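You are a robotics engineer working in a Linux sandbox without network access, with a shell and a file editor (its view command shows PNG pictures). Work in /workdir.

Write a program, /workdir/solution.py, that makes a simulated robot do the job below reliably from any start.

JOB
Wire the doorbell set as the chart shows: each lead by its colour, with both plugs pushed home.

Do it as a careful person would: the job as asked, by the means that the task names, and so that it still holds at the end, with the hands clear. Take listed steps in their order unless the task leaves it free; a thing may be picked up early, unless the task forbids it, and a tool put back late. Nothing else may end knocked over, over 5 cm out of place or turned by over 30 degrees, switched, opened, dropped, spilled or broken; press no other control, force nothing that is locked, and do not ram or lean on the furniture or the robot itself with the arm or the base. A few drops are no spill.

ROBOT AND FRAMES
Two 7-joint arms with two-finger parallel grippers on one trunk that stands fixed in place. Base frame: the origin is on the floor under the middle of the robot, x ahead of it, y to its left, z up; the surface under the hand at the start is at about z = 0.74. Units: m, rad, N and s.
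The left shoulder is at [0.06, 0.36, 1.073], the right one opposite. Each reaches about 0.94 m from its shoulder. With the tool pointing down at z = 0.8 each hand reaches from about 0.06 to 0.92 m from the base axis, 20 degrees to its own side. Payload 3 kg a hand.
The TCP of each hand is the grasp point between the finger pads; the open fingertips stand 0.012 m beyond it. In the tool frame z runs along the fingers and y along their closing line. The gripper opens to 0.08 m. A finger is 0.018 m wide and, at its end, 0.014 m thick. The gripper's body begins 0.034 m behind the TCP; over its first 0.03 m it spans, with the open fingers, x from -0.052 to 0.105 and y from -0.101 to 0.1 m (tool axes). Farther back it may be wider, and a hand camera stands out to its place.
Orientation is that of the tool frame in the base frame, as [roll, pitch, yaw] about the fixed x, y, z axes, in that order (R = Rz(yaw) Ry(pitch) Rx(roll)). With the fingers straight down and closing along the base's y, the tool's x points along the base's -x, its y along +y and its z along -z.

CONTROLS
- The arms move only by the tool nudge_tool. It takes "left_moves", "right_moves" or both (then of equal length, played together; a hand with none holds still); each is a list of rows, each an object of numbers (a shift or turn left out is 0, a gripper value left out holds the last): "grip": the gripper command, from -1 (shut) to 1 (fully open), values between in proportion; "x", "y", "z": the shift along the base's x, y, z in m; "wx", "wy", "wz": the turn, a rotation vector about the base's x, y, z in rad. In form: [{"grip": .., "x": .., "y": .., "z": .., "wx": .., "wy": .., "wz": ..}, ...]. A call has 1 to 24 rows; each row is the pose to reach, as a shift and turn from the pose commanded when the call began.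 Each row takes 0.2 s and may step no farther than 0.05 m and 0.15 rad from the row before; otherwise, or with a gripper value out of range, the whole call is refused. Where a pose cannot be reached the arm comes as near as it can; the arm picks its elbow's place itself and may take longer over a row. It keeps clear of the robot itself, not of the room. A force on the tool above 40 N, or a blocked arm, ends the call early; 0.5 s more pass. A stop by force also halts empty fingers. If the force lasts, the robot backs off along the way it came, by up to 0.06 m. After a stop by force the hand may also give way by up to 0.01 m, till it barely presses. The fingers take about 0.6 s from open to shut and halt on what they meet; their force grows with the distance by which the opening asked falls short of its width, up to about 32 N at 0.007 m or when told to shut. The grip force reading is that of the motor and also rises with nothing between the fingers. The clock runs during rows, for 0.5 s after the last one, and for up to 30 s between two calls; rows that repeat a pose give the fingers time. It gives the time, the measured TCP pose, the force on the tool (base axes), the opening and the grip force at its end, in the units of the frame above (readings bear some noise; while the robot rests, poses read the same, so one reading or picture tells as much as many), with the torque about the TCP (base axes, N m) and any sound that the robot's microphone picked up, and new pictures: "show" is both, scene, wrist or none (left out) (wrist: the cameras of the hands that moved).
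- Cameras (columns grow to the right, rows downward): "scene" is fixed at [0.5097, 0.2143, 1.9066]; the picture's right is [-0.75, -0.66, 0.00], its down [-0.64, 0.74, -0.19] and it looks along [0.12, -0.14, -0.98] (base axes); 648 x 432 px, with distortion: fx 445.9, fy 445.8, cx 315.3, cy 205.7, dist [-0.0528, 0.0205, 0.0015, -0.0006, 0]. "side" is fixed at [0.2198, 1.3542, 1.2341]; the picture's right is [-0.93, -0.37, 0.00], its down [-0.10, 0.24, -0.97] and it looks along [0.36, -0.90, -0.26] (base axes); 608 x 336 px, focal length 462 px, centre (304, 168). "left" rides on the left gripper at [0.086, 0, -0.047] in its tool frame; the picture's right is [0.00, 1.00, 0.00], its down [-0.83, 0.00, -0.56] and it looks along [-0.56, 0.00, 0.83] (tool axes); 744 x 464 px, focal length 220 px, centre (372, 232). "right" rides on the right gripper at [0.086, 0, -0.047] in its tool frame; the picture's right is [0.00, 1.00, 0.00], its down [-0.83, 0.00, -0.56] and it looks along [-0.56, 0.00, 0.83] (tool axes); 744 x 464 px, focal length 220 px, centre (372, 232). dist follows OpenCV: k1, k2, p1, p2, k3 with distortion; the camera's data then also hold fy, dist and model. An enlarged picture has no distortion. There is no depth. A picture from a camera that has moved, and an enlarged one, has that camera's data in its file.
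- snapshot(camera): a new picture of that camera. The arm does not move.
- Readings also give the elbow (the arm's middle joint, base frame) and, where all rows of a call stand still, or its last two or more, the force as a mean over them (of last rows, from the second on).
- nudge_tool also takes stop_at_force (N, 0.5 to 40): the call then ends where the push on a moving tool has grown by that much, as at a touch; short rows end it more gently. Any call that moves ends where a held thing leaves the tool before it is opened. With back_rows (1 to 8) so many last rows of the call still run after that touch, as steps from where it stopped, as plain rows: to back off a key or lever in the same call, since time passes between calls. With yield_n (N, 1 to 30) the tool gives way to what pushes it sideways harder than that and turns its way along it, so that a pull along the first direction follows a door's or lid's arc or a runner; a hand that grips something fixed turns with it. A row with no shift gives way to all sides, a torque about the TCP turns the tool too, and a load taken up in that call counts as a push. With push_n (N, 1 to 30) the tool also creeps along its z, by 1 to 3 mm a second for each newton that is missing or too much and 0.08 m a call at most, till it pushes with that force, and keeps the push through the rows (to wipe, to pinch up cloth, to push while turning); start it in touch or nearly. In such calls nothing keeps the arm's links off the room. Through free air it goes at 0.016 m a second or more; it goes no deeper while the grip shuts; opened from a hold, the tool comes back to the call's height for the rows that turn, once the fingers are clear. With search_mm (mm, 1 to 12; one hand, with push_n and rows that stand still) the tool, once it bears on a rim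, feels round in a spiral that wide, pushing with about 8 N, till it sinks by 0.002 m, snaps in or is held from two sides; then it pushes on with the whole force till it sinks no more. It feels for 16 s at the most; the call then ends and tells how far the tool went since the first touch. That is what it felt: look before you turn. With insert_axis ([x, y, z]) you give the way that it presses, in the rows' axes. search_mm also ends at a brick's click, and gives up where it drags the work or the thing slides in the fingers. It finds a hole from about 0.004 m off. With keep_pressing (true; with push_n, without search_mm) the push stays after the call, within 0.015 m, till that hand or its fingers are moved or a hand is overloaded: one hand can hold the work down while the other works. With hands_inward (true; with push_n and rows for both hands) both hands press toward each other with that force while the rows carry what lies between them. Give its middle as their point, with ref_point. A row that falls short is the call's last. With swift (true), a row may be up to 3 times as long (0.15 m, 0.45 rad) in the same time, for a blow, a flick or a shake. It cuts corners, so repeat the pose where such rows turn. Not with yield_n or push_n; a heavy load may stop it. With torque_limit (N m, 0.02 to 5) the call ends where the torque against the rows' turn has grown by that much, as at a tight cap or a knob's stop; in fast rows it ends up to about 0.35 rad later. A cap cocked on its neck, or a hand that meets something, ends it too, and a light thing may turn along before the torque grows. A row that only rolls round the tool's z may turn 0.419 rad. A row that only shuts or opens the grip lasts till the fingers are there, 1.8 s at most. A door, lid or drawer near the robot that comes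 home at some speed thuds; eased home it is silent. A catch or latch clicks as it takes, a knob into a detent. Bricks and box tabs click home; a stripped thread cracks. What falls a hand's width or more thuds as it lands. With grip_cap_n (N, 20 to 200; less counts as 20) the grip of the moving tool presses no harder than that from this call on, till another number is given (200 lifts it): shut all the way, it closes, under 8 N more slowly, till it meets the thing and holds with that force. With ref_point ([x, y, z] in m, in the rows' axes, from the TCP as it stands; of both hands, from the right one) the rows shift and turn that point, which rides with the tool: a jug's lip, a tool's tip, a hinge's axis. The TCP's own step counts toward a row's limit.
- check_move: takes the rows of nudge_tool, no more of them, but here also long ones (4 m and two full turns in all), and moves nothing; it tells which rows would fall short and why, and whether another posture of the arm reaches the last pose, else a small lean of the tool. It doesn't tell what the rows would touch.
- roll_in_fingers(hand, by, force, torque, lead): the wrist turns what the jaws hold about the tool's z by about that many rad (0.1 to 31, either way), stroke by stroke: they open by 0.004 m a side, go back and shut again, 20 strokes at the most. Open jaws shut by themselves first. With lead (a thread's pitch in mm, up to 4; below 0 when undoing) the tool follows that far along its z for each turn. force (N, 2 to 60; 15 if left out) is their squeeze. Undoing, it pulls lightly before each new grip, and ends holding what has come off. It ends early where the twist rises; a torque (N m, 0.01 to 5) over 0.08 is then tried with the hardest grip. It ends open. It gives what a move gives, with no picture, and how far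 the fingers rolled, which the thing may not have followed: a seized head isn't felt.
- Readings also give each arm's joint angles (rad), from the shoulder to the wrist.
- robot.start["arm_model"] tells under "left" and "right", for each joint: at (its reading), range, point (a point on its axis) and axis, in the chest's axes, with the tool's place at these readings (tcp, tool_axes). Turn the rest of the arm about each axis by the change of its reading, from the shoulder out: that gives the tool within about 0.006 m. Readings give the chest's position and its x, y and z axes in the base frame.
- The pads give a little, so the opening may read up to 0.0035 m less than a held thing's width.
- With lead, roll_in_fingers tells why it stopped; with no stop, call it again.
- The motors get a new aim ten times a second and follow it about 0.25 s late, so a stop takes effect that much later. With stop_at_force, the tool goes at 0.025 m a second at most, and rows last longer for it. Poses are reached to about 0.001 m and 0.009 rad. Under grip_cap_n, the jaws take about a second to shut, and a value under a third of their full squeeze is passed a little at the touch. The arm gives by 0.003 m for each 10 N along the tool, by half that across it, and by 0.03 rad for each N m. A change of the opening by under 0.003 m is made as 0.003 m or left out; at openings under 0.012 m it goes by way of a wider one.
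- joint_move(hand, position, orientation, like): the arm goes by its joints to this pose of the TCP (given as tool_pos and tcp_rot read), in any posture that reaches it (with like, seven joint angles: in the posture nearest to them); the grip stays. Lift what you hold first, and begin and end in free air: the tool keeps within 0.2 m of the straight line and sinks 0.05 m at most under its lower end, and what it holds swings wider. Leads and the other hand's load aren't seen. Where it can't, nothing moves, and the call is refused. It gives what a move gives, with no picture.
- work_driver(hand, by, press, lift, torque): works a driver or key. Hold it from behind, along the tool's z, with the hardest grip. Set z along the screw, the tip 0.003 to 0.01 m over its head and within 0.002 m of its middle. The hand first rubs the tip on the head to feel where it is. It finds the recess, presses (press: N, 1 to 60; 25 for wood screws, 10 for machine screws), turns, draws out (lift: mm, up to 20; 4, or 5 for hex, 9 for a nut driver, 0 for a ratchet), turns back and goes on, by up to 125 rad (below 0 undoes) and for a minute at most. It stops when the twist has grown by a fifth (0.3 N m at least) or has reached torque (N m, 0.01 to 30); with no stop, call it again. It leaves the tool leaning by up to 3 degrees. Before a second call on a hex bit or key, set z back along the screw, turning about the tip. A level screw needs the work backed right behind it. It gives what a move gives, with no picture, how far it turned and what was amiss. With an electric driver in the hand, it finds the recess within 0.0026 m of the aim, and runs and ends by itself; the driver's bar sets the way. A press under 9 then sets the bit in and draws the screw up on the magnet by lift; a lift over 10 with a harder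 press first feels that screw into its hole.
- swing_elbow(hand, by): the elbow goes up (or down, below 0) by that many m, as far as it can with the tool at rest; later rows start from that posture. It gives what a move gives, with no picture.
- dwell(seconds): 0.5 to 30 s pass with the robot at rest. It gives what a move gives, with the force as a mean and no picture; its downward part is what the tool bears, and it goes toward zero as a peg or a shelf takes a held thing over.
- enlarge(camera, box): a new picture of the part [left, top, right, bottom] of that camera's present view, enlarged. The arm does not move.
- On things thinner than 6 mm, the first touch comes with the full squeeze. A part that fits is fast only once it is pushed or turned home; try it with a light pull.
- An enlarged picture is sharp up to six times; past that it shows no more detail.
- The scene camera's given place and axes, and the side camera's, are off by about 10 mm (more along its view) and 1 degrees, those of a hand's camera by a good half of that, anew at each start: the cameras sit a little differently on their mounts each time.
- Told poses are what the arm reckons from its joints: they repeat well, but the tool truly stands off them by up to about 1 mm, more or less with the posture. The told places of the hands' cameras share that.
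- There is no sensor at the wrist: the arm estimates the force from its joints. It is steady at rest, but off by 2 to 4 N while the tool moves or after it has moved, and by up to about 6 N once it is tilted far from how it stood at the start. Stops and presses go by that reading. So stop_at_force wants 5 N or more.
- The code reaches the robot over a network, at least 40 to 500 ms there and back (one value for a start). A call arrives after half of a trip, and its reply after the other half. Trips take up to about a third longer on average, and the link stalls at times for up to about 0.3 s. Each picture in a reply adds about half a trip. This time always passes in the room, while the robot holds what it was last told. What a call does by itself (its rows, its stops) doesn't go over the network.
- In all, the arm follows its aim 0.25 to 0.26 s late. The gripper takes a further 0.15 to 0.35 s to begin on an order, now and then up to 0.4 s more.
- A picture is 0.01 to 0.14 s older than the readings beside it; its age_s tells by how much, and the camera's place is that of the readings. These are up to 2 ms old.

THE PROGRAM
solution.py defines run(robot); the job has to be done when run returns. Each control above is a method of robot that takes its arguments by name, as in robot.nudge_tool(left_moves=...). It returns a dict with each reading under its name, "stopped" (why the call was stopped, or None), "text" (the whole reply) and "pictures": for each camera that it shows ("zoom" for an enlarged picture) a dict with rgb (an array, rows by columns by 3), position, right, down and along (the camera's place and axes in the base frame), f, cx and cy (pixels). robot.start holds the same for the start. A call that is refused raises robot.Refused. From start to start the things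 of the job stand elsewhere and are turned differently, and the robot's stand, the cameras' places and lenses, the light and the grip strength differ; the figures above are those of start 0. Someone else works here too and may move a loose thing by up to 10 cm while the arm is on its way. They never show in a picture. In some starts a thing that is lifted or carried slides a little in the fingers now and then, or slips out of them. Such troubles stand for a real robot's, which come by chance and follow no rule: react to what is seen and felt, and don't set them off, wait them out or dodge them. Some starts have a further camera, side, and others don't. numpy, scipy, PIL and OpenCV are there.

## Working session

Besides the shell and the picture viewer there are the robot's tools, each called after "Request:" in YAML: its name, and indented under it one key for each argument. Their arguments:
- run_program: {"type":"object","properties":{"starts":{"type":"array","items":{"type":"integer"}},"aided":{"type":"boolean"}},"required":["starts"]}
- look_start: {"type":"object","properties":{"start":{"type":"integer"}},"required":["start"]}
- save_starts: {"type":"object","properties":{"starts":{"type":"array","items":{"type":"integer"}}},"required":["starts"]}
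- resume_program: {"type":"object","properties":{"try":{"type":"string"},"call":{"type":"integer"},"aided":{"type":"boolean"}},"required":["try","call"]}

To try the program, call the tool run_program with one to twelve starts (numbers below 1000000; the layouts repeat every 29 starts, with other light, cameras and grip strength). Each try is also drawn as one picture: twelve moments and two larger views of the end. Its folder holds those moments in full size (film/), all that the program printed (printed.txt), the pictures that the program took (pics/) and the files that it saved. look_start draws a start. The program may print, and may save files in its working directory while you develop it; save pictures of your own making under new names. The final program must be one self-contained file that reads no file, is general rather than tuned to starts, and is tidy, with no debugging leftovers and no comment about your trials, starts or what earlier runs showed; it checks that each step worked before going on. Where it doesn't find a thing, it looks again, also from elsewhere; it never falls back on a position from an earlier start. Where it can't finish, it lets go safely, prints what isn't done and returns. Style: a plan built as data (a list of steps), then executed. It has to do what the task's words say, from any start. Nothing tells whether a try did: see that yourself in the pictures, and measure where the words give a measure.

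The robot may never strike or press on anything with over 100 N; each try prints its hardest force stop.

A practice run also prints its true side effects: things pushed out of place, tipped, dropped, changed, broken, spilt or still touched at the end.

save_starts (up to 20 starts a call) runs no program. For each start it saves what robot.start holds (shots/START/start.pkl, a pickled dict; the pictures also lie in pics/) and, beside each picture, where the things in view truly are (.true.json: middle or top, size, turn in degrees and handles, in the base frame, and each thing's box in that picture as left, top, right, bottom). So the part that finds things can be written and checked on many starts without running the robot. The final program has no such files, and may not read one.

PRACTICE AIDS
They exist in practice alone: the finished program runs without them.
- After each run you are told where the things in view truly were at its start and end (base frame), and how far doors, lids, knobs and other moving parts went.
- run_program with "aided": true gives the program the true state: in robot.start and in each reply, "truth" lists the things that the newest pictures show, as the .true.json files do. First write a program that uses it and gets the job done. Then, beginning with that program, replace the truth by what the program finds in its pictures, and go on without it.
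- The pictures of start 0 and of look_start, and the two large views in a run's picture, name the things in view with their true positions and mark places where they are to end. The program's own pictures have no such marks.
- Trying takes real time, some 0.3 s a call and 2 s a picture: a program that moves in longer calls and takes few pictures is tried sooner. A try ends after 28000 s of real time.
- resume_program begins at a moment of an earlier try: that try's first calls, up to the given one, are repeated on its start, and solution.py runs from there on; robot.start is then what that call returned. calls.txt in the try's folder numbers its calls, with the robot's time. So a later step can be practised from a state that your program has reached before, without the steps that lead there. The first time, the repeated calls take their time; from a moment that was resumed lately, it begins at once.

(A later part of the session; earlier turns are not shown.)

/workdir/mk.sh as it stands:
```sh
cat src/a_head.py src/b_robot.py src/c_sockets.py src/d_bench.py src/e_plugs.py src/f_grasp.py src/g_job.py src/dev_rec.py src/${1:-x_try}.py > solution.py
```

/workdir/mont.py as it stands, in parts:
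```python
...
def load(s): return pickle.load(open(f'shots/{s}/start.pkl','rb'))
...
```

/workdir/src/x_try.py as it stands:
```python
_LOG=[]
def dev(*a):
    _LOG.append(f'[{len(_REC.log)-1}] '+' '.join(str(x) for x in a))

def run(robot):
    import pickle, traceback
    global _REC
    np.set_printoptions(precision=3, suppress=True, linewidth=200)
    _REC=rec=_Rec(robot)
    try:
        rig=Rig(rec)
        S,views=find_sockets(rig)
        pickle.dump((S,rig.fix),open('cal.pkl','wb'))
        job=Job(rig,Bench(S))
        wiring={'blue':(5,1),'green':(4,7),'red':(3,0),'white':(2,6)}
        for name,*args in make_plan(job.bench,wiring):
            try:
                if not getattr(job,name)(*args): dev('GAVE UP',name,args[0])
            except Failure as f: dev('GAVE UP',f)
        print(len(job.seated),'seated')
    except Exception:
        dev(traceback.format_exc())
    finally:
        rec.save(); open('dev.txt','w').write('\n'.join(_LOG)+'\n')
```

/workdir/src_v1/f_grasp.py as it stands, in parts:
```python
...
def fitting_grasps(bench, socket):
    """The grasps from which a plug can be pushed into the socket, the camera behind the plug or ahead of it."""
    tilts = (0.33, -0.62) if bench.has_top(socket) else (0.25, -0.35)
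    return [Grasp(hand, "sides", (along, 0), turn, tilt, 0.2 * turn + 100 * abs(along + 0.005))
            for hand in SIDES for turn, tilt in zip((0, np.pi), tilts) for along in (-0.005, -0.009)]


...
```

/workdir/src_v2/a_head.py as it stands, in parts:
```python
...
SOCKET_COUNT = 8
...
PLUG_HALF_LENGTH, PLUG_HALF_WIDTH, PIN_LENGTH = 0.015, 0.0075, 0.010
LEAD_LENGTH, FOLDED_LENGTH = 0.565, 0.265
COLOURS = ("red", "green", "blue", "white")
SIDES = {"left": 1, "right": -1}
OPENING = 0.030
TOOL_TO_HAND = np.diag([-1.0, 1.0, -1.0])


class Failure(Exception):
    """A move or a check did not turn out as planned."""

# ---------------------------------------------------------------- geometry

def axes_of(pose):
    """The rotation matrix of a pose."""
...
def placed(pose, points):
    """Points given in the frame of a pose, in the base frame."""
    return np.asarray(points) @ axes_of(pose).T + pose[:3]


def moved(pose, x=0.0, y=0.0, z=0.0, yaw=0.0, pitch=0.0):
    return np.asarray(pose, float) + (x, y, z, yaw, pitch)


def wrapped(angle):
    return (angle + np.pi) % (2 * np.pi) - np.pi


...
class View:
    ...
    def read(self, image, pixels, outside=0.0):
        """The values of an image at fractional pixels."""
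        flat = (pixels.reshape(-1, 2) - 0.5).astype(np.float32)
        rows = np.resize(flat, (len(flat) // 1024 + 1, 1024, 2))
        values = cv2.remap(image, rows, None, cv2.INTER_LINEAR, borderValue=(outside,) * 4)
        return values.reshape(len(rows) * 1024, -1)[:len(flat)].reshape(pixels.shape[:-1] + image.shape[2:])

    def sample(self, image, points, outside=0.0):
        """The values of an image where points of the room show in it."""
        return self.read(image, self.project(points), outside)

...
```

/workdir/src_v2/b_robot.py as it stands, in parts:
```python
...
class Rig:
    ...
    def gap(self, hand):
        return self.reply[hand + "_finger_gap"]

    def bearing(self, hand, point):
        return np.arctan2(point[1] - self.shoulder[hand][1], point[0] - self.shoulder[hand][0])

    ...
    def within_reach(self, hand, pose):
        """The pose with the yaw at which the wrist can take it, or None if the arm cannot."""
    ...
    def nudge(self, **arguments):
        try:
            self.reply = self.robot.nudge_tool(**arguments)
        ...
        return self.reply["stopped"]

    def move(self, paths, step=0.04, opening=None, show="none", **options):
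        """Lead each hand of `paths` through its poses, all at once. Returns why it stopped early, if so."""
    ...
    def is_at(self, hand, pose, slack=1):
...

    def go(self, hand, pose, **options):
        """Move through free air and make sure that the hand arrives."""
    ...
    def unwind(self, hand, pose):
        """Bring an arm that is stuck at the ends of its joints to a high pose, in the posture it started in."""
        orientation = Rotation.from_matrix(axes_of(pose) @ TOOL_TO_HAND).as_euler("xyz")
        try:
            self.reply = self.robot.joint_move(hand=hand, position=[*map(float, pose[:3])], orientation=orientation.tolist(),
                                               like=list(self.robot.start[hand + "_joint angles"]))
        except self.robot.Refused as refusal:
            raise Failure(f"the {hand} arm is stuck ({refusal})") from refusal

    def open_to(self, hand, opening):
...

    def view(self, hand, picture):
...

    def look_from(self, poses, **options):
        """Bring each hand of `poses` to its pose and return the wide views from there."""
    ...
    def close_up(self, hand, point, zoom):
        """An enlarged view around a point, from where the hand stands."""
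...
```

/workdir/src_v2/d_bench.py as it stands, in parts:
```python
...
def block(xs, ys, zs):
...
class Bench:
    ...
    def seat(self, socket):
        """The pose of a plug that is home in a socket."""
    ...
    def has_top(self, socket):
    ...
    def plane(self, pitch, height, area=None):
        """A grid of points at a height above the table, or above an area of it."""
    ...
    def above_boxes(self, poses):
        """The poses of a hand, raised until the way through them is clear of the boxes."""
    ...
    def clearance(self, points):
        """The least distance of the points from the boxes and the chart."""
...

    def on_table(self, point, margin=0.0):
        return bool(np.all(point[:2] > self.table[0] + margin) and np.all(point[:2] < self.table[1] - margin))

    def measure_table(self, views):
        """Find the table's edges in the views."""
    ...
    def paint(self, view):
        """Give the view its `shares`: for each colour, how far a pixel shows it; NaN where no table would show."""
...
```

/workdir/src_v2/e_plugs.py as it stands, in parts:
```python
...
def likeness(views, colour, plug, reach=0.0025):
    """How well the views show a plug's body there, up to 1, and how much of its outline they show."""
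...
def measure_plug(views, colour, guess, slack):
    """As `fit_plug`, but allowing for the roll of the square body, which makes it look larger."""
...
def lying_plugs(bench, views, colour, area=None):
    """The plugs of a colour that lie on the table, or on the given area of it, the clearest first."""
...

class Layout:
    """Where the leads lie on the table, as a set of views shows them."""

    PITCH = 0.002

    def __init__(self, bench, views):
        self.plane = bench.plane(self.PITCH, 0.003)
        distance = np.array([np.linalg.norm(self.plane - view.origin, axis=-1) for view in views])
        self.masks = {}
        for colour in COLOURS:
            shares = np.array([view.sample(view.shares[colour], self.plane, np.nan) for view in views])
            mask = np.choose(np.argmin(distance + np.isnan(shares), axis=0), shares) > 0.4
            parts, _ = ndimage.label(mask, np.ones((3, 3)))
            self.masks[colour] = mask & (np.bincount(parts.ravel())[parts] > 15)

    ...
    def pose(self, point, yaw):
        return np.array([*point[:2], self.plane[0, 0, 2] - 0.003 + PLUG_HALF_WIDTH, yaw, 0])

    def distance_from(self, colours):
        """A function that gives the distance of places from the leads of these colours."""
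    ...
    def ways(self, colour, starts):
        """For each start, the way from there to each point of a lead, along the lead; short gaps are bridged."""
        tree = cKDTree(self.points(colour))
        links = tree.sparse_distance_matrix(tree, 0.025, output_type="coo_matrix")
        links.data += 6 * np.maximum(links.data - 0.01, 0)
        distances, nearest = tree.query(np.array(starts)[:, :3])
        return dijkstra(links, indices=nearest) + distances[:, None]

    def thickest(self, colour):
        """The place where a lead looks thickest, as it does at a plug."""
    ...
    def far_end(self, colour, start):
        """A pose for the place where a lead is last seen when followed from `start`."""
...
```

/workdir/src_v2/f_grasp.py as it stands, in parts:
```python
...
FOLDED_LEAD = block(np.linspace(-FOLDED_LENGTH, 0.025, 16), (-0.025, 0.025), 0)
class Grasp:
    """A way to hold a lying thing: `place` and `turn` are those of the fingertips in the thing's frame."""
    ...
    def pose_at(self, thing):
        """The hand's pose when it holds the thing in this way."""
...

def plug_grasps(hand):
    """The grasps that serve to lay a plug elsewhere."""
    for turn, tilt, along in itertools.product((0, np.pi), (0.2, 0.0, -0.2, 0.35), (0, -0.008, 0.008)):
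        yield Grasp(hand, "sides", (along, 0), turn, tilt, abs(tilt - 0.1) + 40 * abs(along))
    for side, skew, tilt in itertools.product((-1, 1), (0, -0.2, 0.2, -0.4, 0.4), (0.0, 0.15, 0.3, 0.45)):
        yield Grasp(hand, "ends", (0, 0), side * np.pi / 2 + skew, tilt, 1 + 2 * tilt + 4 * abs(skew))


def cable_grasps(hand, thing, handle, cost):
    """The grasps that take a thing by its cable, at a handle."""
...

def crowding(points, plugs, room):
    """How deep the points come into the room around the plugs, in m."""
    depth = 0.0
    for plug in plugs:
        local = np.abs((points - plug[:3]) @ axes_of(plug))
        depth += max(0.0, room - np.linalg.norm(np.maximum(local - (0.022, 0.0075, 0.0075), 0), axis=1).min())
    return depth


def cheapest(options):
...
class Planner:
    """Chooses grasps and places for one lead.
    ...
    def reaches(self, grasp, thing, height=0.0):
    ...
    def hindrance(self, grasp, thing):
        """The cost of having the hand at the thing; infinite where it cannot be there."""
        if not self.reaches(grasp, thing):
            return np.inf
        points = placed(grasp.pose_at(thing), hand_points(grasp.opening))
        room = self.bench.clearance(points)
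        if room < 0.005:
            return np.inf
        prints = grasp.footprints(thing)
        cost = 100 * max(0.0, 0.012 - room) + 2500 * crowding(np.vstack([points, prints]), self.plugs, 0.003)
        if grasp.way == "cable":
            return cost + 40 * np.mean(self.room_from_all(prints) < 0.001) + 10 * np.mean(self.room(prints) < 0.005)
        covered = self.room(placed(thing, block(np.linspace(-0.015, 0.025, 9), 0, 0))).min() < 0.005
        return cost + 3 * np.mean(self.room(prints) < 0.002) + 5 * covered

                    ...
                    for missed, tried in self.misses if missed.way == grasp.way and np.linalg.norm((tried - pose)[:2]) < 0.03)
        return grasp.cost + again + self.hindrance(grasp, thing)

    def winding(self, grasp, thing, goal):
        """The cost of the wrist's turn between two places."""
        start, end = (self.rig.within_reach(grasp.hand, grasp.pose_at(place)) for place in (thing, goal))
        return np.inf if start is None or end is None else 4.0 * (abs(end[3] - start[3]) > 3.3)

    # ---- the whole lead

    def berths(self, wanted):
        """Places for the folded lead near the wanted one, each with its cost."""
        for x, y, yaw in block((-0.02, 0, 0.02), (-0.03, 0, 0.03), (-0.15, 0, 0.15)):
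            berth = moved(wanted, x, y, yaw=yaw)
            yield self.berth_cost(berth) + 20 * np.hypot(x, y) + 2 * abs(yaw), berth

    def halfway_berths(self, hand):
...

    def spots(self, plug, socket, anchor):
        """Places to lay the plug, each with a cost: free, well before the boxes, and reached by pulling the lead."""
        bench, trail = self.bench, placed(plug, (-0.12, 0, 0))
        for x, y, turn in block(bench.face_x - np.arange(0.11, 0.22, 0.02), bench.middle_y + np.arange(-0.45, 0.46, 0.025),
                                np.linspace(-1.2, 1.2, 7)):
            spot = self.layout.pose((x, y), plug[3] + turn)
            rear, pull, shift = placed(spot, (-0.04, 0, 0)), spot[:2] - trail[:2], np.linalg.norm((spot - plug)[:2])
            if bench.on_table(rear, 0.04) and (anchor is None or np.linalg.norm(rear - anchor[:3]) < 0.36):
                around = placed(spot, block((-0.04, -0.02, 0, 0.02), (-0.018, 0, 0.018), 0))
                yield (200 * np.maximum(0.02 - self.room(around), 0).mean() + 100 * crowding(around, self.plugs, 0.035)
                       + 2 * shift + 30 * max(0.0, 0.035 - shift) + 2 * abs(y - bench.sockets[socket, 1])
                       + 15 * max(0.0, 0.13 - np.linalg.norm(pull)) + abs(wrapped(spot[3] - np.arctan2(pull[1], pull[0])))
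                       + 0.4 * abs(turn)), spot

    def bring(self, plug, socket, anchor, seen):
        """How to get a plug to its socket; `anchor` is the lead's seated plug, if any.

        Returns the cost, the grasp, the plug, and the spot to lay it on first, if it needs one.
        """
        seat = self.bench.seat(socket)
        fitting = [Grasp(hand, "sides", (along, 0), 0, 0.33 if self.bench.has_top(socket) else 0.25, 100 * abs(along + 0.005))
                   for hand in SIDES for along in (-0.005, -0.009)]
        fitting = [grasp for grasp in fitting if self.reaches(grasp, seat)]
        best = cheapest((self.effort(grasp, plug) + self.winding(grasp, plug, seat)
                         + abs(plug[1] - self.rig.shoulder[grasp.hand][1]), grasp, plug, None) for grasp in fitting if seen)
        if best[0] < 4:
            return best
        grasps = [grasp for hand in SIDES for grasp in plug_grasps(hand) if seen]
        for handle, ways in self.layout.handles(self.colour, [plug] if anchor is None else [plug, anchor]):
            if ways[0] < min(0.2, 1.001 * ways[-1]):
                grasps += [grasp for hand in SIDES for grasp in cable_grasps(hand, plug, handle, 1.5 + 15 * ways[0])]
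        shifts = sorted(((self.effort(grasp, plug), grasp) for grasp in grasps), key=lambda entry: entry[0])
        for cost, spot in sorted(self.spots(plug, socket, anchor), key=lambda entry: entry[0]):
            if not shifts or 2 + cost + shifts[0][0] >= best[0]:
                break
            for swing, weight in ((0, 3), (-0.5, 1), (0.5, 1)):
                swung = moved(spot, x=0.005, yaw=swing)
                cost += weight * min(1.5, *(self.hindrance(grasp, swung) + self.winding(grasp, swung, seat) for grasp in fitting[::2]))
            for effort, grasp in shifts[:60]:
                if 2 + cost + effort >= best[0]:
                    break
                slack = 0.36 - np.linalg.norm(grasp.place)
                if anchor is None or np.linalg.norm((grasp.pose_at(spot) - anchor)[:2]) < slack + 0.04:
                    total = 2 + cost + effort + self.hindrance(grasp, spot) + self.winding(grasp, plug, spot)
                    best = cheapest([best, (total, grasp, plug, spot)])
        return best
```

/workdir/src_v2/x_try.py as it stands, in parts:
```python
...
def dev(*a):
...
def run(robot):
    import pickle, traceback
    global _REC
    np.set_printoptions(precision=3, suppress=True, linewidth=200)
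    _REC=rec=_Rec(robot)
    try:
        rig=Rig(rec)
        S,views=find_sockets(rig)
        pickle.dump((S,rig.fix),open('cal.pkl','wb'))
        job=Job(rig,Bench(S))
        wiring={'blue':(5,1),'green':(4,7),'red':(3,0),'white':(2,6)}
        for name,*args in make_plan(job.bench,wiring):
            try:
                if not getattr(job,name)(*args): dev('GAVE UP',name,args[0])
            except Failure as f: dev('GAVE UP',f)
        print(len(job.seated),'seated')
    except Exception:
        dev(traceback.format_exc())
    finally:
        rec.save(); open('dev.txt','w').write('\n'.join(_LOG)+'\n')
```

```bash
cd /workdir && python - <<'E'
import re
def sub(path, old, new, count=1):
    s=open(path).read(); assert old in s, (path, old[:60]); open(path,'w').write(s.replace(old,new,count))

# ---- bench
sub('src/d_bench.py','''    def on_table(self, point, margin=0.0):
        return bool(np.all(point[:2] > self.table[0] + margin) and np.all(point[:2] < self.table[1] - margin))
''','''    def margin(self, point):
        """How far a point is inside the table's edges."""
        return min(*(point[:2] - self.table[0]), *(self.table[1] - point[:2]))
''')

# ---- layout
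sub('src/e_plugs.py','''class Layout:
''','''def sight_cable(views, colour, handle, eye):
    """The shift and turn from a handle, which was seen from `eye`, to the cable itself; it may be off the table."""
    aside, up, turn = block(np.arange(-14, 15) * 0.001, np.arange(-1, 26) * 0.002, np.linspace(-0.45, 0.45, 7)).T
    seen_at = handle[:3] - (0, 0, PLUG_HALF_WIDTH - CABLE_HEIGHT)
    shifts = np.outer(aside, axes_of(handle)[:, 1]) + np.outer(up, (eye - seen_at) / (eye - seen_at)[2])
    along = np.column_stack([np.cos(handle[3] + turn), np.sin(handle[3] + turn), 0 * turn])
    piece = block(np.linspace(-0.007, 0.007, 5), (-0.0012, 0, 0.0012), 0)
    points = (seen_at + shifts)[:, None] + piece[:, :1] * along[:, None] + piece[:, 1:2] * np.cross((0, 0, 1), along)[:, None]
    score = np.prod([np.nan_to_num(view.sample(view.shares[colour], points, np.nan), nan=0.4).mean(1) for view in views], axis=0)
    best = np.argmax(score - 10 * np.abs(aside) - 3 * np.abs(up) - 0.2 * np.abs(turn))
    dev('cable', round(float(score[best]), 2), round(aside[best], 3), round(up[best], 3), round(turn[best], 2))
    if score[best] < 0.3:
        raise Failure(f"the {colour} cable does not show where it was")
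    return shifts[best], turn[best]


class Layout:
''')
sub('src/e_plugs.py','''        self.plane = bench.plane(self.PITCH, 0.003)
''','''        self.plane = bench.plane(self.PITCH, CABLE_HEIGHT)
        self.eyes = [view.origin for view in views]
''')
sub('src/e_plugs.py','''self.plane[0, 0, 2] - 0.003 + PLUG_HALF_WIDTH, yaw, 0])
''','''self.plane[0, 0, 2] - CABLE_HEIGHT + PLUG_HALF_WIDTH, yaw, 0])

    def eye(self, point):
        """Where a point of the table was seen from."""
        return min(self.eyes, key=lambda eye: np.linalg.norm(eye - point[:3]))
''')
sub('src/e_plugs.py','''        tree = cKDTree(self.points(colour))
        links =''','''        points = self.points(colour)
        tree = cKDTree(points)
        links =''')
sub('src/e_plugs.py','''        return dijkstra(links, indices=nearest) + distances[:, None]
''','''        costs, previous = dijkstra(links, indices=nearest, return_predecessors=True)
        ways = np.where(np.isinf(costs), np.inf, distances[:, None])
        for way, cost, before in zip(ways, costs, previous):
            steps = np.linalg.norm(points - points[np.maximum(before, 0)], axis=1)
            for index in np.argsort(cost)[1:np.isfinite(cost).sum()]:
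                way[index] = way[before[index]] + steps[index]
        return ways

    def fold(self, colour, ends):
        """The pose of a lead's middle, with x along the lead toward its plugs; it is guessed if out of sight."""
        points, way = self.points(colour), self.ways(colour, ends).min(0)
        depth = np.minimum(way, LEAD_LENGTH - way)
        tip = points[depth > depth.max() - 0.005].mean(0)
        legs = points[np.abs(depth - depth.max() / 2) < depth.max() / 4 + 0.005].mean(0)
        fold = self.pose(tip, np.arctan2(legs[1] - tip[1], legs[0] - tip[0]))
        return self.pose(placed(fold, (min(0.0, depth.max() - FOLDED_LENGTH), 0, 0)), fold[3])
''')
sub('src/a_head.py','''LEAD_LENGTH, FOLDED_LENGTH = 0.565, 0.265''','''LEAD_LENGTH, FOLDED_LENGTH, CABLE_HEIGHT = 0.565, 0.265, 0.003''')

# ---- planner
s=open('src/f_grasp.py').read()
a=s.index('    # ---- the whole lead'); b=s.index('    def spots(self')
s=s[:a]+'''    def ranked(self, grasps, thing):
        """The grasps that can be made, each with its effort, the easiest first."""
        efforts = ((self.effort(grasp, thing), grasp) for grasp in grasps)
        return sorted((entry for entry in efforts if np.isfinite(entry[0])), key=lambda entry: entry[0])

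    # ---- the whole lead

    def berths(self, wanted):
        """Places for the folded lead near the wanted one, each with its cost."""
        for x, y, yaw in block((-0.02, 0, 0.02), np.arange(-2, 3) * 0.03, (-0.15, 0, 0.15)):
            berth = moved(wanted, x, y, yaw=yaw)
            yield self.berth_cost(berth) + 25 * np.hypot(x, y) + 2 * abs(yaw), berth

    def halfway_berths(self, hand):
        """Places for the folded lead from which the other hand can take it on, each with its cost."""
        grasp = Grasp(other_than(hand), "cable", (0, 0), 0, 0)
        for x, y, yaw in block(self.bench.face_x - np.arange(0.13, 0.26, 0.03), np.arange(-0.2, 0.21, 0.05), np.arange(-7, 8) * 0.3):
            fold = self.layout.pose((x, y), yaw)
            if all(self.reaches(grasp, moved(fold, x=0.03, y=-0.03 * SIDES[grasp.hand], yaw=-yaw), z) for z in (0, 0.3)):
                berth = np.append(placed(fold, (FOLDED_LENGTH, 0, 0)), fold[3:])
                yield 6 + self.berth_cost(berth) + 100 * max(0.0, 0.04 - self.room(fold[None, :3])[0]), berth

    def berth_cost(self, berth):
        points, margin = placed(berth, FOLDED_LEAD), self.bench.margin(berth)
        if margin < 0.11 or self.bench.margin(fold_in(berth)) < 0.015 or self.bench.clearance(points) > 1 or self.bench.clearance(points) < 0.02:
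            return np.inf
        nearness = np.maximum(1 - self.room(points) / 0.035, 0)
        folds = sum(self.folds_under(points))
        return 4 * nearness.mean() + 2 * nearness[:4].max() + 2 * nearness[-6:].max() + 30 * max(0.0, 0.15 - margin) + folds

    def haul(self, ends, wanted):
        """How to lift the lead by its fold and lay it in the wanted berth, or halfway there.

        Returns the cost, the grasp, the fold and the berth.
        """
        fold, options = self.layout.fold(self.colour, ends), []
        handles = [(np.linalg.norm((handle - fold)[:2]), handle) for handle, _ in self.layout.handles(self.colour, ends)]
        for hand in SIDES:
            grasps = self.ranked((grasp for offset, handle in handles if offset < 0.04
                                  for grasp in cable_grasps(hand, fold, handle, 50 * offset)), fold)
            direct = all(self.reaches(Grasp(hand, "cable", (0, 0), -place[3], 0), place) for place in (wanted, fold_in(wanted)))
            berths = sorted(self.berths(wanted) if direct else self.halfway_berths(hand), key=lambda entry: entry[0]) if grasps else []
            for effort, grasp in grasps[:12]:
                for cost, berth in berths:
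                    if effort > 6 or effort + cost >= cheapest(options)[0]:
                        break
                    if self.reaches(grasp, berth, 0.3):
                        goal = fold_in(berth)
                        options.append((effort + cost + min(self.hindrance(grasp, goal), 3 if self.reaches(grasp, goal) else np.inf)
                                        + self.winding(grasp, fold, goal) / 4, grasp, fold, berth))
        return cheapest(options)

    def drag(self, ends, plug=None):
        """How to pull the lead, by the given plug or else by its cable, so that its fold comes to lie free.

        Returns the cost, the grasp, the thing that it holds and the thing's goal.
        """
        bench, fold, options = self.bench, self.layout.fold(self.colour, ends), []
        if plug is None:
            thing, grasps = fold, [grasp for handle, _ in self.layout.handles(self.colour, ends) for hand in SIDES
                                   for grasp in cable_grasps(hand, fold, handle, 12 * np.linalg.norm((handle - fold)[:2]))]
        else:
            thing, grasps = plug, [grasp for hand in SIDES for grasp in plug_grasps(hand, 3.5)]
        middle = (fold + np.mean(ends, axis=0))[:2] / 2
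        for effort, grasp in self.ranked(grasps, thing)[:16]:
            pivot = grasp.pose_at(thing)[:2]
            lever = complex(*(pivot - middle))
            for x, y, _ in block(np.arange(-5, 6) * 0.04, np.arange(-5, 6) * 0.04, 0):
                pulled = lever + complex(x, y)
                turn = np.angle(pulled / lever) * abs(lever) ** 2 / (abs(lever) ** 2 + 0.008)
                goal, new_fold, *new_ends = (swung(pose, pivot, (x, y), turn) for pose in (thing, fold, *ends))
                cost = (effort + 5 * np.hypot(x, y) + 60 * max(0.0, 0.06 - np.hypot(x, y)) + abs(turn)
                        + 30 * max(0.0, abs(lever) - abs(pulled)) + 100 * max(0.0, 0.06 - bench.margin(new_fold))
                        + 60 * max(0.0, 0.11 - bench.clearance(new_fold[None, :3]))
                        + 100 * max(0.0, 0.05 - self.room(new_fold[None, :3])[0]))
                cost += sum(100 * max(0.0, 0.09 - bench.margin(end)) + 100 * max(0.0, 0.04 - bench.clearance(end[None, :3]))
                            for end in new_ends)
                if cost < cheapest(options)[0] and bench.margin(pivot + (x, y)) > 0.04:
                    options.append((cost + self.hindrance(grasp, goal) + self.winding(grasp, thing, goal), grasp, thing, goal))
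        return cheapest(options)

    # ---- one plug

'''+s[b:]
s=s.replace('''        if margin < 0.11 or self.bench.margin(fold_in(berth)) < 0.015 or self.bench.clearance(points) > 1 or self.bench.clearance(points) < 0.02:''','''        if margin < 0.11 or self.bench.margin(fold_in(berth)) < 0.015 or self.bench.clearance(points) < 0.02:''')
s=s.replace('''        folds = sum(self.folds_under(points))
        return 4 * nearness.mean() + 2 * nearness[:4].max() + 2 * nearness[-6:].max() + 30 * max(0.0, 0.15 - margin) + folds
''','''        return 4 * nearness.mean() + 2 * nearness[:4].max() + 2 * nearness[-6:].max() + 30 * max(0.0, 0.15 - margin)
''')
s=s.replace('''def plug_grasps(hand):''','''def plug_grasps(hand, cost=0.0):''')
s=s.replace('''turn, tilt, abs(tilt - 0.1) + 40 * abs(along))''','''turn, tilt, cost + abs(tilt - 0.1) + 40 * abs(along))''')
s=s.replace('''tilt, 1 + 2 * tilt + 4 * abs(skew))''','''tilt, cost + 1 + 2 * tilt + 4 * abs(skew))''')
s=s.replace('''def crowding(points''','''def fitting_grasps(rig, bench, socket):
    """The grasps with which a plug can be pushed into a socket."""
    grasps = [Grasp(hand, "sides", (along, 0), 0, 0.33 if bench.has_top(socket) else 0.25, 100 * abs(along + 0.005))
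              for hand in SIDES for along in (-0.005, -0.009)]
    return [grasp for grasp in grasps if rig.within_reach(grasp.hand, grasp.pose_at(bench.seat(socket))) is not None]


def fold_in(berth):
    """The pose of the fold of a lead that lies in a berth, which is the pose of the middle between its plugs."""
    return np.append(placed(berth, (-FOLDED_LENGTH, 0, 0)), berth[3:])


def swung(pose, pivot, shift, turn):
    """A pose after a turn about an upright axis through `pivot` and a level shift."""
    place = pivot + shift + axes_of((0, 0, 0, turn, 0))[:2, :2] @ (pose[:2] - pivot)
    return np.array([*place, pose[2], pose[3] + turn, pose[4]])


def crowding(points''')
s=s.replace('''            return cost + 40 * np.mean(self.room_from_all(prints) < 0.001) + 10 * np.mean(self.room(prints) < 0.005)
''','''            jaws = placed(grasp.pose_at(thing), block((-0.009, 0, 0.009), np.linspace(-0.5, 0.5, 9) * grasp.opening, -0.012))
            return (cost + 30 * np.mean(self.room_from_all(prints) < 0.001) + 10 * np.mean(self.room(prints) < 0.005)
                    + 7 * (self.room(jaws).min() < 0.003))
''')
s=s.replace('''if bench.on_table(rear, 0.04) and''','''if bench.margin(rear) > 0.04 and''')
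s=s.replace('''    def spots(self, plug, socket, anchor):''','''    def spots(self, plug, socket, anchor, used):''')
s=s.replace('''                       + 0.4 * abs(turn)), spot''','''                       + 0.4 * abs(turn) + 15 * max(0.0, 0.13 - bench.margin(spot))
                       + sum(2 for other in used if np.linalg.norm((other - spot)[:2]) < 0.045)), spot''')
s=s.replace('''    def bring(self, plug, socket, anchor, seen):
        """How to get a plug to its socket; `anchor` is the lead's seated plug, if any.
''','''    def bring(self, plug, socket, anchor, seen, used):
        """How to get a plug to its socket; `anchor` is the lead's seated plug, if any, and `used` the spots that it had.
''')
s=s.replace('''        seat = self.bench.seat(socket)
        fitting = [Grasp(hand, "sides", (along, 0), 0, 0.33 if self.bench.has_top(socket) else 0.25, 100 * abs(along + 0.005))
                   for hand in SIDES for along in (-0.005, -0.009)]
        fitting = [grasp for grasp in fitting if self.reaches(grasp, seat)]
''','''        seat, fitting = self.bench.seat(socket), fitting_grasps(self.rig, self.bench, socket)
''')
s=s.replace('''        shifts = sorted(((self.effort(grasp, plug), grasp) for grasp in grasps), key=lambda entry: entry[0])
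        for cost, spot in sorted(self.spots(plug, socket, anchor), key''','''        shifts = self.ranked(grasps, plug)
        for cost, spot in sorted(self.spots(plug, socket, anchor, used), key''')
s=s.replace('''                swung = moved(spot, x=0.005, yaw=swing)
                cost += weight * min(1.5, *(self.hindrance(grasp, swung) + self.winding(grasp, swung, seat) for grasp in fitting[::2]))''','''                later = moved(spot, x=0.005, yaw=swing)
                cost += weight * min(1.5, *(self.hindrance(grasp, later) + self.winding(grasp, later, seat) for grasp in fitting[::2]))''')
s=s.replace('''                        options.append((effort + cost + min(self.hindrance(grasp, goal), 3 if self.reaches(grasp, goal) else np.inf)
                                        + self.winding(grasp, fold, goal) / 4, grasp, fold, berth))''','''                        options.append((effort + cost + self.hindrance(grasp, goal) + self.winding(grasp, fold, goal) / 4,
                                        grasp, fold, berth))''')
open('src/f_grasp.py','w').write(s)
sub('src/a_head.py','''# ---------------------------------------------------------------- geometry
''','''def other_than(hand):
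    return next(other for other in SIDES if other != hand)


# ---------------------------------------------------------------- geometry
''')
E
cat t22.py; cat mk.sh
```

```text
from sv import *
import glob,time
np.set_printoptions(precision=3, suppress=True, linewidth=200)
G=src('a_head','b_robot','c_sockets','d_bench','e_plugs','f_grasp','g_job'); G['dev']=print; globals().update(G)
wiring={'blue':(5,1),'green':(4,7),'red':(3,0),'white':(2,6)}
for d in sorted(glob.glob('runs/010_*'),key=lambda s:int(s.split('start')[1])):
    log=load_run(d); c=[i for i,(n,k,r) in enumerate(log) if i>6 and len(r['pictures'])==2][0]
    rig,S,out=views_at(d,[c]); rig.__class__=Rig; vs=out[c]
    for v in vs: v.__class__=View
    B=Bench(S); J=Job(rig,B); B.measure_table(vs); J.layout=Layout(B,[B.paint(v) for v in vs]); J.loose={k:J.loose_in(vs,k) for k in COLOURS}
    print(d,(B.table-[B.face_x,B.middle_y]).ravel(),[round(J.layout.ways(k,J.loose[k])[0][cKDTree(J.layout.points(k)).query(J.loose[k][1][:3])[1]],2) for k in COLOURS if len(J.loose[k])==2])
    for name,col,b in make_plan(B,wiring)[:4]:
        t=time.time(); cost,g,h,go=J.planner(col).haul(J.loose[col],b)
        if g is None: print('  ',col,'none'); continue
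        o=[B.face_x,B.middle_y,0]
        print('  ',col,round(cost,1),g.hand,round(g.cost,1),g.tilt,h[[0,1,3]]-o,go[1][[0,1,3]]-o,round(time.time()-t,1))
cat src/a_head.py src/b_robot.py src/c_sockets.py src/d_bench.py src/e_plugs.py src/f_grasp.py src/g_job.py src/dev_rec.py src/${1:-x_try}.py > solution.py
```

```bash
cd /workdir && cat > src/g_job.py <<'E'
# ---------------------------------------------------------------- handling the leads

class Job:
    """What is known of the leads, and the things that the hands do with them."""

    def __init__(self, rig, bench):
        self.rig, self.bench = rig, bench
        self.seated = {}
        self.loose = {}
        self.hauls = dict.fromkeys(COLOURS, 0)
        self.relays = []
        self.layout = None
        self.surveyed = None
        self.failures = 0
        self.misses = []
        self.attempt = None

    # ---- looking

    def survey(self):
        """Look at the whole table with both hands and note the loose plugs, unless nothing has been done since."""
        rig, bench = self.rig, self.bench
        if self.surveyed is rig.reply:
            return
        x, ys = ((-0.082, (0.2, 0.5)), (-0.1, (0.18, 0.42)))[self.failures % 2]
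        stations = [{hand: np.array([bench.face_x + x, bench.middle_y + side * y, bench.table_z + 0.2, 0, -0.3])
                     for hand, side in SIDES.items()} for y in ys]
        for hand, side in SIDES.items():
            if side * (rig.pose(hand)[1] - bench.middle_y) < ys[0] - 0.01:
                rig.move({hand: [stations[0][hand]]})
        views = rig.look_from(stations[0], opening=OPENING) + rig.look_from(stations[1])
        for hand in SIDES:
            if rig.is_bent_back(hand) or not rig.is_at(hand, stations[1][hand], 4):
                dev('UNWIND', hand, rig.reply[hand + "_joint angles"])
                rig.unwind(hand, self.stand_aside(hand))
        if self.layout is None:
            bench.measure_table(views)
        self.layout = Layout(bench, [bench.paint(view) for view in views])
        self.loose = {colour: self.loose_in(views, colour) for colour in COLOURS}
        self.surveyed = rig.reply
        self.failures = 0

    def loose_in(self, views, colour, area=None):
        seats = self.seats(colour)
        if len(seats) == 2:
            return []
        plugs = [plug for plug in lying_plugs(self.bench, views, colour, area)
                 if all(np.linalg.norm((plug - seat)[:2]) > 0.015 for seat in seats)]
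        return plugs[:2 - len(seats)]

    def seats(self, colour):
        return [self.bench.seat(socket) for socket, held in self.seated.items() if held == colour]

    def planner(self, colour, plug=None):
        plugs = [*itertools.chain(*self.loose.values()), *map(self.bench.seat, self.seated)]
        return Planner(self.rig, self.bench, self.layout, colour, [other for other in plugs if other is not plug], self.misses)

    def look_at(self, grasp, thing, target, aside, height, pitch):
        """A close view of a target, from over the grasp and by so much toward the hand's own side of the target."""
        across = axes_of(target)[:, 1]
        across *= aside * np.sign(across @ (self.rig.shoulder[grasp.hand] - target[:3]))
        self.hover(grasp, moved(thing, *across), height, pitch)
        return self.bench.paint(self.rig.close_up(grasp.hand, target[:3], 2.5))

    def locate_plug(self, grasp, colour, plug):
        """Look at a plug from two places, and return its pose."""
        planner = self.planner(colour, plug)
        views = [self.look_at(grasp, plug, plug, 0.06, 0.12, min(grasp.tilt, 0))]
        near = self.loose_in(views, colour, plug[:2] + [[-0.045], [0.045]])
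        if not near:
            raise Failure(f"the {colour} plug does not show where it was")
        plug = min(near, key=lambda seen: np.linalg.norm((seen - plug)[:2]))
        if np.isinf(planner.hindrance(grasp, plug)):
            raise Failure(f"the {colour} plug lies otherwise than it seemed")
        views.append(self.look_at(grasp, plug, plug, 0, 0.05, 0.25 if grasp.tilt >= 0 else 0.1))
        plug = measure_plug(views, colour, plug, np.array([0.01, 0.01, 0.006, 0.5, 0.2]))
        dev('close', plug, [round(float(likeness([view], colour, plug)[0]), 2) for view in views])
        if min(likeness([view], colour, plug)[0] for view in views) < 0.4:
            raise Failure(f"the {colour} plug was not seen clearly")
        flat = self.layout.pose(plug, plug[3])
        if plug[2] < flat[2] + 0.002 and abs(plug[4]) < 0.11:
            plug = measure_plug(views, colour, flat, np.array([0.01, 0.01, 1e-5, 0.5, 1e-4]))
        return plug

    def locate_cable(self, grasp, colour, thing):
        """Look at the place of a cable grasp from two places, and return the thing, moved to fit what shows."""
        thing = self.layout.pose(thing, thing[3])
        handle = self.layout.pose(placed(thing, (*grasp.place, 0)), thing[3] + grasp.turn)
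        views = [self.look_at(grasp, thing, handle, aside, height, grasp.tilt) for aside, height in ((0.06, 0.13), (0, 0.085))]
        shift, turn = sight_cable(views, colour, handle, self.layout.eye(handle))
        grasp.turn += turn
        return moved(thing, *shift[:2], z=shift[2] - 0.006 if shift[2] > 0.009 else 0)

    # ---- grasping

    def reachable(self, hand, pose):
        pose = self.rig.within_reach(hand, pose)
        if pose is None:
            raise Failure(f"the {hand} hand cannot reach there")
        return pose

    def stand_aside(self, hand):
        """Bring a hand high over its own end of the table, and return that pose."""
        bench, side = self.bench, SIDES[hand]
        y = side * min(0.58, 0.62 + side * bench.middle_y)
        pose = np.array([self.rig.shoulder[hand][0] + 0.58, y, bench.table_z + 0.29, 0, 0])
        if not self.rig.is_at(hand, pose, 10):
            self.rig.move({hand: [pose]})
        return pose

    def hover(self, grasp, thing, height, pitch):
        """Bring the other hand out of the way, and the hand over its grasp."""
        self.stand_aside(other_than(grasp.hand))
        pose = self.reachable(grasp.hand, grasp.pose_at(thing))
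        path = self.bench.above_boxes([moved(pose, z=height, pitch=pitch - pose[4])])
        if self.rig.move({grasp.hand: path}, opening=grasp.opening):
            raise Failure(f"the {grasp.hand} hand was stopped on its way")

    def take_hold(self, grasp, thing):
        """Come down on the thing and shut the fingers; for a lying cable they first feel for the table."""
        rig, hand = self.rig, grasp.hand
        pose = self.reachable(hand, grasp.pose_at(thing))
        feeling = grasp.way == "cable" and thing[2] < self.bench.table_z + PLUG_HALF_WIDTH + 0.001
        rig.go(hand, moved(pose, z=0.024))
        stopped = rig.move({hand: [moved(pose, z=0.005 * feeling)]}, step=0.005, stop_at_force=9)
        if feeling and not stopped:
            stopped = rig.move({hand: [moved(pose, z=-0.005)]}, step=0.0013, stop_at_force=6)
        short = rig.pose(hand)[2] - pose[2]
        dev('down', bool(stopped), round(short, 4), rig.reply[hand + '_wrist_force'])
        if short > 0.004:
            raise Failure("the fingers met something on their way down")
        if short > 0.0015:
            grasp.tip_height += short
        for rise in (0.0016 * feeling, 0.001, 0.001):
            rows = [{"z": rise}] * 2 if rise else []
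            if not rig.nudge(**{hand + "_moves": [*rows, {"z": rise, "grip": -1}]}):
                break
            dev('SHUT STOP', rig.reply['stopped'])
        dev('shut', round(rig.pose(hand)[2] - pose[2], 4), rig.gap(hand), rig.reply[hand + '_gripper_force'], rig.reply[hand + '_wrist_force'])
        self.check_hold(grasp)

    def pick_up(self, grasp, colour, thing):
        """Look closely at a plug or a cable, and take hold of it."""
        self.attempt = grasp, grasp.pose_at(thing)
        locate = self.locate_cable if grasp.way == "cable" else self.locate_plug
        self.take_hold(grasp, locate(grasp, colour, thing))

    def check_hold(self, grasp):
        if not grasp.least_gap < self.rig.gap(grasp.hand) < grasp.most_gap:
            raise Failure("the lead is not squarely between the fingers")

    def carry(self, grasp, path, step=0.018, **options):
        stopped = self.rig.move({grasp.hand: path}, step=step, **options)
        dev('carried', stopped, self.rig.gap(grasp.hand), self.rig.reply[grasp.hand + '_wrist_force'], self.rig.sounds)
        self.check_hold(grasp)
        if stopped:
            raise Failure(f"the lead is caught ({stopped})")

    def lift_over(self, grasp, goal, height, highest=0.14, **options):
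        """Lift what the hand holds, take it round clear of the boxes, and bring it to a height above its goal."""
        bench, start, end = self.bench, self.rig.pose(grasp.hand), self.reachable(grasp.hand, grasp.pose_at(goal))
        level = bench.table_z + min(highest, 0.07 + 0.5 * np.linalg.norm((end - start)[:2]))
        path = bench.above_boxes([moved(start, z=level - start[2]), moved(end, z=min(level, bench.table_z + 0.1) - end[2])])
        self.carry(grasp, [*path, moved(end, z=height)], **options)

    def set_down(self, grasp, goal, opening=0.0):
        end = self.reachable(grasp.hand, grasp.pose_at(goal))
        self.rig.move({grasp.hand: [moved(end, z=0.004 if grasp.way == "cable" else 0.0005)]}, step=0.004, stop_at_force=6)
        self.rig.open_to(grasp.hand, max(opening, grasp.opening))
        self.rise(grasp.hand)

    def rise(self, hand):
        pose, level = self.rig.pose(hand), self.bench.table_z + 0.14
        if pose[2] < level - 0.01:
            self.rig.move({hand: [moved(pose, z=level - pose[2])]}, step=0.02)

    def give_up_hold(self, hand):
        """Put down whatever the hand has lifted, well before the boxes, let go and rise."""
        rig, bench = self.rig, self.bench
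        pose, holding = rig.pose(hand), rig.reply[hand + "_gripper_force"] > 5 and rig.gap(hand) > 0.001
        if holding and pose[2] > bench.table_z + 0.034:
            pose[0] = min(pose[0], bench.face_x - 0.14)
            rig.move({hand: [pose, moved(pose, z=bench.table_z + 0.022 - pose[2])]}, step=0.005, stop_at_force=10)
        if holding or rig.gap(hand) < 0.025:
            rig.open_to(hand, max(OPENING, rig.gap(hand) + 0.015))
        self.rise(hand)

    def recover(self, failure):
        """Note a failed attempt and free both hands."""
        dev('FAIL', failure)
        self.misses += [self.attempt] if self.attempt else []
        self.attempt = self.surveyed = None
        self.failures = len(self.misses) or 1
        for hand in SIDES:
            self.give_up_hold(hand)

    def persist(self, done, act, tries):
        """Survey the table and act until the survey shows that it is done. Returns whether it is."""
        self.misses.clear()
        for tries_left in range(tries, -1, -1):
            self.attempt = None
            try:
                self.survey()
                if done():
                    return True
                if tries_left:
                    act()
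            except Failure as failure:
                self.recover(failure)
        return False

    # ---- laying a lead out

    def lies_in(self, colour, berth):
        """Whether the lead has been laid in its berth; the more often it has been hauled, the less is asked."""
        plugs, hauls = self.loose[colour], self.hauls[colour]
        if not hauls or len(plugs) < 2:
            return hauls >= 6
        distance = max(np.linalg.norm((plug - berth)[:2]) for plug in plugs)
        turn = max(abs(wrapped(plug[3] - berth[3])) for plug in plugs)
        laid = [other for other in COLOURS if other != colour and self.hauls[other]]
        room = self.layout.distance_from(laid)(np.array(plugs)[:, :3]).min() if laid else np.inf
        apart = np.linalg.norm((plugs[0] - plugs[1])[:2])
        dev('lies', colour, hauls, np.array([distance, turn, room, apart]))
        if hauls >= 3:
            return hauls >= 6 or distance < 0.15 and turn < 1.8
        return distance < 0.125 and turn < 1.2 and room > 0.015 and apart > 0.028

    def drag(self, colour, ends):
        """Pull a lead over the table to where a hand can get at its fold."""
        cost, grasp, thing, goal = cheapest(self.planner(colour, plug).drag(ends, plug) for plug in (None, *self.loose[colour]))
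        if np.isinf(cost):
            raise Failure(f"no hand can get at the {colour} lead")
        dev(f'# drag {colour} t={self.rig.reply["time_s"]:.0f}', grasp.pose_at(thing)[[0,1,3]], f'{cost:.1f}', grasp.hand, grasp.way, grasp.tilt, grasp.pose_at(goal)[[0,1,3]])
        self.pick_up(grasp, colour, thing)
        self.lift_over(grasp, goal, 0.018, highest=0.05, step=0.005, stop_at_force=14)
        self.set_down(grasp, goal)

    def haul(self, colour, wanted):
        """Lift the lead by its fold until it hangs free, and lay it down plugs first."""
        bench, ends = self.bench, self.loose[colour] or [self.layout.thickest(colour)]
        cost, grasp, fold, berth = self.planner(colour).haul(ends, wanted)
        if np.isinf(cost):
            return self.drag(colour, ends)
        dev(f'# haul {colour} t={self.rig.reply["time_s"]:.0f}', fold[[0,1,3]], f'{cost:.1f}', grasp.hand, grasp.tilt, np.round(grasp.place, 3), round(grasp.turn, 1), berth[[0,1,3]])
        self.pick_up(grasp, colour, fold)
        start, end = self.rig.pose(grasp.hand), self.reachable(grasp.hand, grasp.pose_at(fold_in(berth)))
        above = np.append(placed(fold, (0.6 * FOLDED_LENGTH, 0, 0))[:2], (end[2], *start[3:]))
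        above[0] = np.clip(above[0], bench.table[0, 0] + 0.13, bench.face_x - 0.08)
        landing, height = np.append(berth[:2], end[2:]), FOLDED_LENGTH + 0.1
        self.carry(grasp, [moved(start, z=0.09), moved(above, z=0.7 * height), moved(above, z=height), moved(landing, z=height)], 0.025)
        self.carry(grasp, [moved(landing, z=FOLDED_LENGTH + 0.015), moved(end, z=0.015)])
        self.set_down(grasp, fold_in(berth), 0.05)
        self.hauls[colour] += 1

    def lay_out(self, colour, berth):
        """Lay a lead folded in a berth."""
        return self.persist(lambda: self.lies_in(colour, berth), lambda: self.haul(colour, berth), 9)

    # ---- plugging a lead in

    def push(self, grasp, socket):
        """Push the held plug toward the bottom of its socket. Returns whether it snapped in."""
        home = self.reachable(grasp.hand, grasp.pose_at(self.bench.seat(socket)))
        self.rig.sounds.clear()
        stopped = self.rig.move({grasp.hand: [moved(home, x=0.009)]}, step=0.003, stop_at_force=24)
        dev('push', bool(stopped), self.rig.sounds, ((self.rig.pose(grasp.hand) - home) * 1e3).round(1), self.rig.reply[grasp.hand + '_wrist_force'])
        return self.rig.heard("snap")

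    def leave_home(self, grasp):
        """Let go of a seated plug while pressing on it, so that it cannot be drawn back."""
        rig, hand = self.rig, grasp.hand
        press = float(np.clip((18 + rig.reply[hand + "_wrist_force"][0]) * GIVE_ACROSS, 0, 0.003))
        stopped = rig.nudge(**{hand + "_moves": [{"x": press / 2}, {"x": press}, {"x": press}, {"x": press, "grip": OPENING / 0.04 - 1}]})
        dev('left', stopped, round(press, 4), rig.gap(hand), rig.sounds)
        if rig.gap(hand) < OPENING - 0.004:
            rig.open_to(hand, OPENING)
        self.rise(hand)

    def plug_in(self, grasp, socket):
        """Take the held plug to its socket and push it until it snaps in, feeling for the hole if need be."""
        rig, hand, seat = self.rig, grasp.hand, self.bench.seat(socket)
        self.lift_over(grasp, moved(seat, x=-0.03), 0.02)
        rig.move({hand: [self.reachable(hand, grasp.pose_at(moved(seat, x=-0.025)))]}, step=0.005, stop_at_force=12)
        dev('zoom', rig.close_up(hand, seat[:3] - (0.025, 0, 0), 4).focal)
        if not self.push(grasp, socket):
            rig.nudge(**{hand + "_moves": [{}] * 10}, push_n=20, search_mm=5, insert_axis=[1, 0, 0])
            dev('search', rig.sounds, (rig.pose(hand) - grasp.pose_at(seat)) * 1e3, rig.reply[hand + '_wrist_force'], rig.reply['stopped'])
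            if not rig.heard("snap"):
                raise Failure("the plug did not snap in")
        self.leave_home(grasp)

    def ends(self, colour, sockets):
        """The lead's loose ends by the socket that each is to go to, so that the lead gets no kink."""
        plugs = list(self.loose[colour])
        free = [socket for socket in sorted(sockets) if socket not in self.seated]
        known = plugs + self.seats(colour)
        while len(plugs) < len(free):
            plugs.append(self.layout.far_end(colour, known[-1] if known else self.layout.thickest(colour)))
            known.append(plugs[-1])
        if self.relays:
            socket, spot = self.relays[-1]
            return dict(zip(sorted(free, key=lambda other: other != socket),
                            sorted(plugs, key=lambda plug: np.linalg.norm((plug - spot)[:2]))))
        heading = sum(axes_of(plug)[:, 0] for plug in plugs)
        left = np.cross((0, 0, 1), heading) if np.linalg.norm(heading) > 1 else np.array([0, 1, 0])
        return dict(zip(free, sorted(plugs, key=lambda plug: plug[:3] @ left)))

    def advance(self, colour, sockets):
        """Take one loose plug of the lead to its socket, or to a better place to take it from."""
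        anchor, options = next(iter(self.seats(colour)), None), []
        for socket, plug in self.ends(colour, sockets).items():
            seen = any(plug is other for other in self.loose[colour])
            used = [spot for bound, spot in self.relays if bound == socket]
            cost, grasp, _, spot = self.planner(colour, plug).bring(plug, socket, anchor, seen, used)
            options.append((cost + 10 * abs(self.bench.sockets[socket, 1] - plug[1]) - 4 * bool(used), grasp, spot, plug, socket))
        cost, grasp, spot, plug, socket = min(options, key=lambda option: option[0])
        if np.isinf(cost):
            raise Failure(f"no hand can get at the {colour} plug")
        dev(f'# {colour} {socket} t={self.rig.reply["time_s"]:.0f}', plug[[0,1,3]], f'{cost:.1f}', grasp.hand, grasp.way, np.round(grasp.place, 3), round(grasp.turn, 1), grasp.tilt, None if spot is None else spot[[0,1,3]])
        self.pick_up(grasp, colour, plug)
        self.relays.append((socket, moved(self.bench.seat(socket), x=-0.12) if spot is None else spot))
        if spot is None:
            self.plug_in(grasp, socket)
            self.seated[socket] = colour
            self.relays.clear()
        else:
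            self.lift_over(grasp, spot, 0.018)
            self.set_down(grasp, spot)

    def wire(self, colour, sockets):
        """Put both plugs of a lead into its sockets."""
        self.relays.clear()
        return self.persist(lambda: len(self.seats(colour)) == 2, lambda: self.advance(colour, sockets), 14)

    # ---- making sure

    def press_home(self, socket):
        """Take hold of a seated plug again and push it as far as it goes. Returns whether it was in its socket."""
        rig, seat = self.rig, self.bench.seat(socket)
        grasp = min(fitting_grasps(rig, self.bench, socket),
                    key=lambda grasp: grasp.cost + abs(seat[1] - rig.shoulder[grasp.hand][1]))
        dev(f'# press {socket} t={rig.reply["time_s"]:.0f}', grasp.hand)
        try:
            self.hover(grasp, seat, 0.11, grasp.tilt)
            self.take_hold(grasp, seat)
        except Failure as failure:
            there = rig.gap(grasp.hand) > grasp.least_gap
            self.recover(failure)
            return there
        self.push(grasp, socket)
        resisted = rig.reply["stopped"] or rig.reply[grasp.hand + "_wrist_force"][0] < -8
        self.leave_home(grasp)
        return bool(resisted)

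    def secure(self, wiring):
        """Press every plug home, as later leads may have tugged at it, and plug in again what has come out."""
        for _ in range(3):
            self.seated = {socket: colour for socket, colour in sorted(self.seated.items()) if self.press_home(socket)}
            if len(self.seated) == SOCKET_COUNT:
                return True
            for colour, sockets in wiring.items():
                self.wire(colour, sockets)
        return len(self.seated) == SOCKET_COUNT

    def withdraw(self):
        for hand in SIDES:
            self.give_up_hold(hand)
            self.stand_aside(hand)
        return True


def make_plan(bench, wiring):
    """The steps of the job, each a method of Job and its arguments.

    No finished lead may come to lie over a loose one. So all leads are first laid side by side, each
    before its own sockets, and each is looked at again before its turn.
    """
    order = sorted(wiring, key=lambda colour: sum(wiring[colour]))
    places = ((-0.13, -0.36, 1.05), (-0.135, 0.03, -1.05), (-0.135, 0.25, -1.05), (-0.075, 0.47, -0.8))
    berths = {colour: np.array([bench.face_x + x, bench.middle_y + y, bench.table_z + PLUG_HALF_WIDTH, yaw, 0])
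              for colour, (x, y, yaw) in zip(order, places)}
    right, middle, left, far_left = order
    plan = [("lay_out", colour, berths[colour]) for colour in (far_left, right, left, middle, left)]
    for colour in (middle, left, far_left, right):
        plan += [("lay_out", colour, berths[colour]), ("wire", colour, wiring[colour])]
    return plan + [("secure", wiring), ("withdraw",)]


E
python - <<'E'
def sub(path, old, new, count=1):
    s=open(path).read(); assert old in s, (path, old[:60]); open(path,'w').write(s.replace(old,new,count))
sub('src/a_head.py','OPENING = 0.030\n','OPENING = 0.030\nGIVE_ACROSS = 0.00015\n')
sub('src/b_robot.py','''    def bearing(self''','''    def heard(self, sound):
        return any(sound in line for line in self.sounds)

    def is_bent_back(self, hand):
        """Whether the arm's shoulder has turned over, which brings its first joint to the end of its range."""
        return self.reply[hand + "_joint angles"][1] < 0

    def bearing(self''')
sub('src/b_robot.py','''"""Bring an arm that is stuck at the ends of its joints to a high pose, in the posture it started in."""''','''"""Bring an arm to a high pose by its joints, in the posture it started in."""''')
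sub('src/x_try.py',"dev('GAVE UP',name,args[0])","dev('GAVE UP',name,args[:1])")
E
python - <<'E'
import pickle,glob
import numpy as np
for d in ['runs/011_start5','runs/011_start0','runs/011_start3','runs/011_start7']:
    log=pickle.load(open(d+'/log.pkl','rb'))
    j=[(r['left_joint angles'][1],r['right_joint angles'][1]) for n,k,r in log if len(r.get('pictures',{}))==2 and abs(r['left_tool_pos'][2]-0.94)<0.01 and r['left_tool_pos'][1]-r['right_tool_pos'][1]>0.9]
    print(np.round(np.sort(np.ravel(j)),2)[[0,1,2,3,-1]])
    print([round(b[2]['time_s']-a[2]['time_s'],1) for a,b in zip(log,log[1:]) if b[0]=='nudge_tool' and any(len(v)==1 and v[0].get('grip')==-1 for v in b[1].values() if isinstance(v,list))][:8])
E
```

```text
[-1.33 -1.27 -1.26 -1.24  1.  ]
[1.5, 1.7, 1.6, 1.4, 1.4, 1.5, 1.4, 1.5]
[-1.21 -1.2  -1.19 -1.18  1.03]
[1.2, 1.2, 1.4, 1.2, 1.3, 1.4, 1.3, 1.2]
[-1.45 -1.4  -1.38 -1.38  1.03]
[1.3, 1.0, 1.2, 1.2, 1.1, 1.1, 1.7, 1.1]
[-1.2  -1.2  -1.18 -1.18  0.91]
[1.4, 1.4, 1.5, 1.5, 1.5, 1.4, 1.4, 1.5]
```

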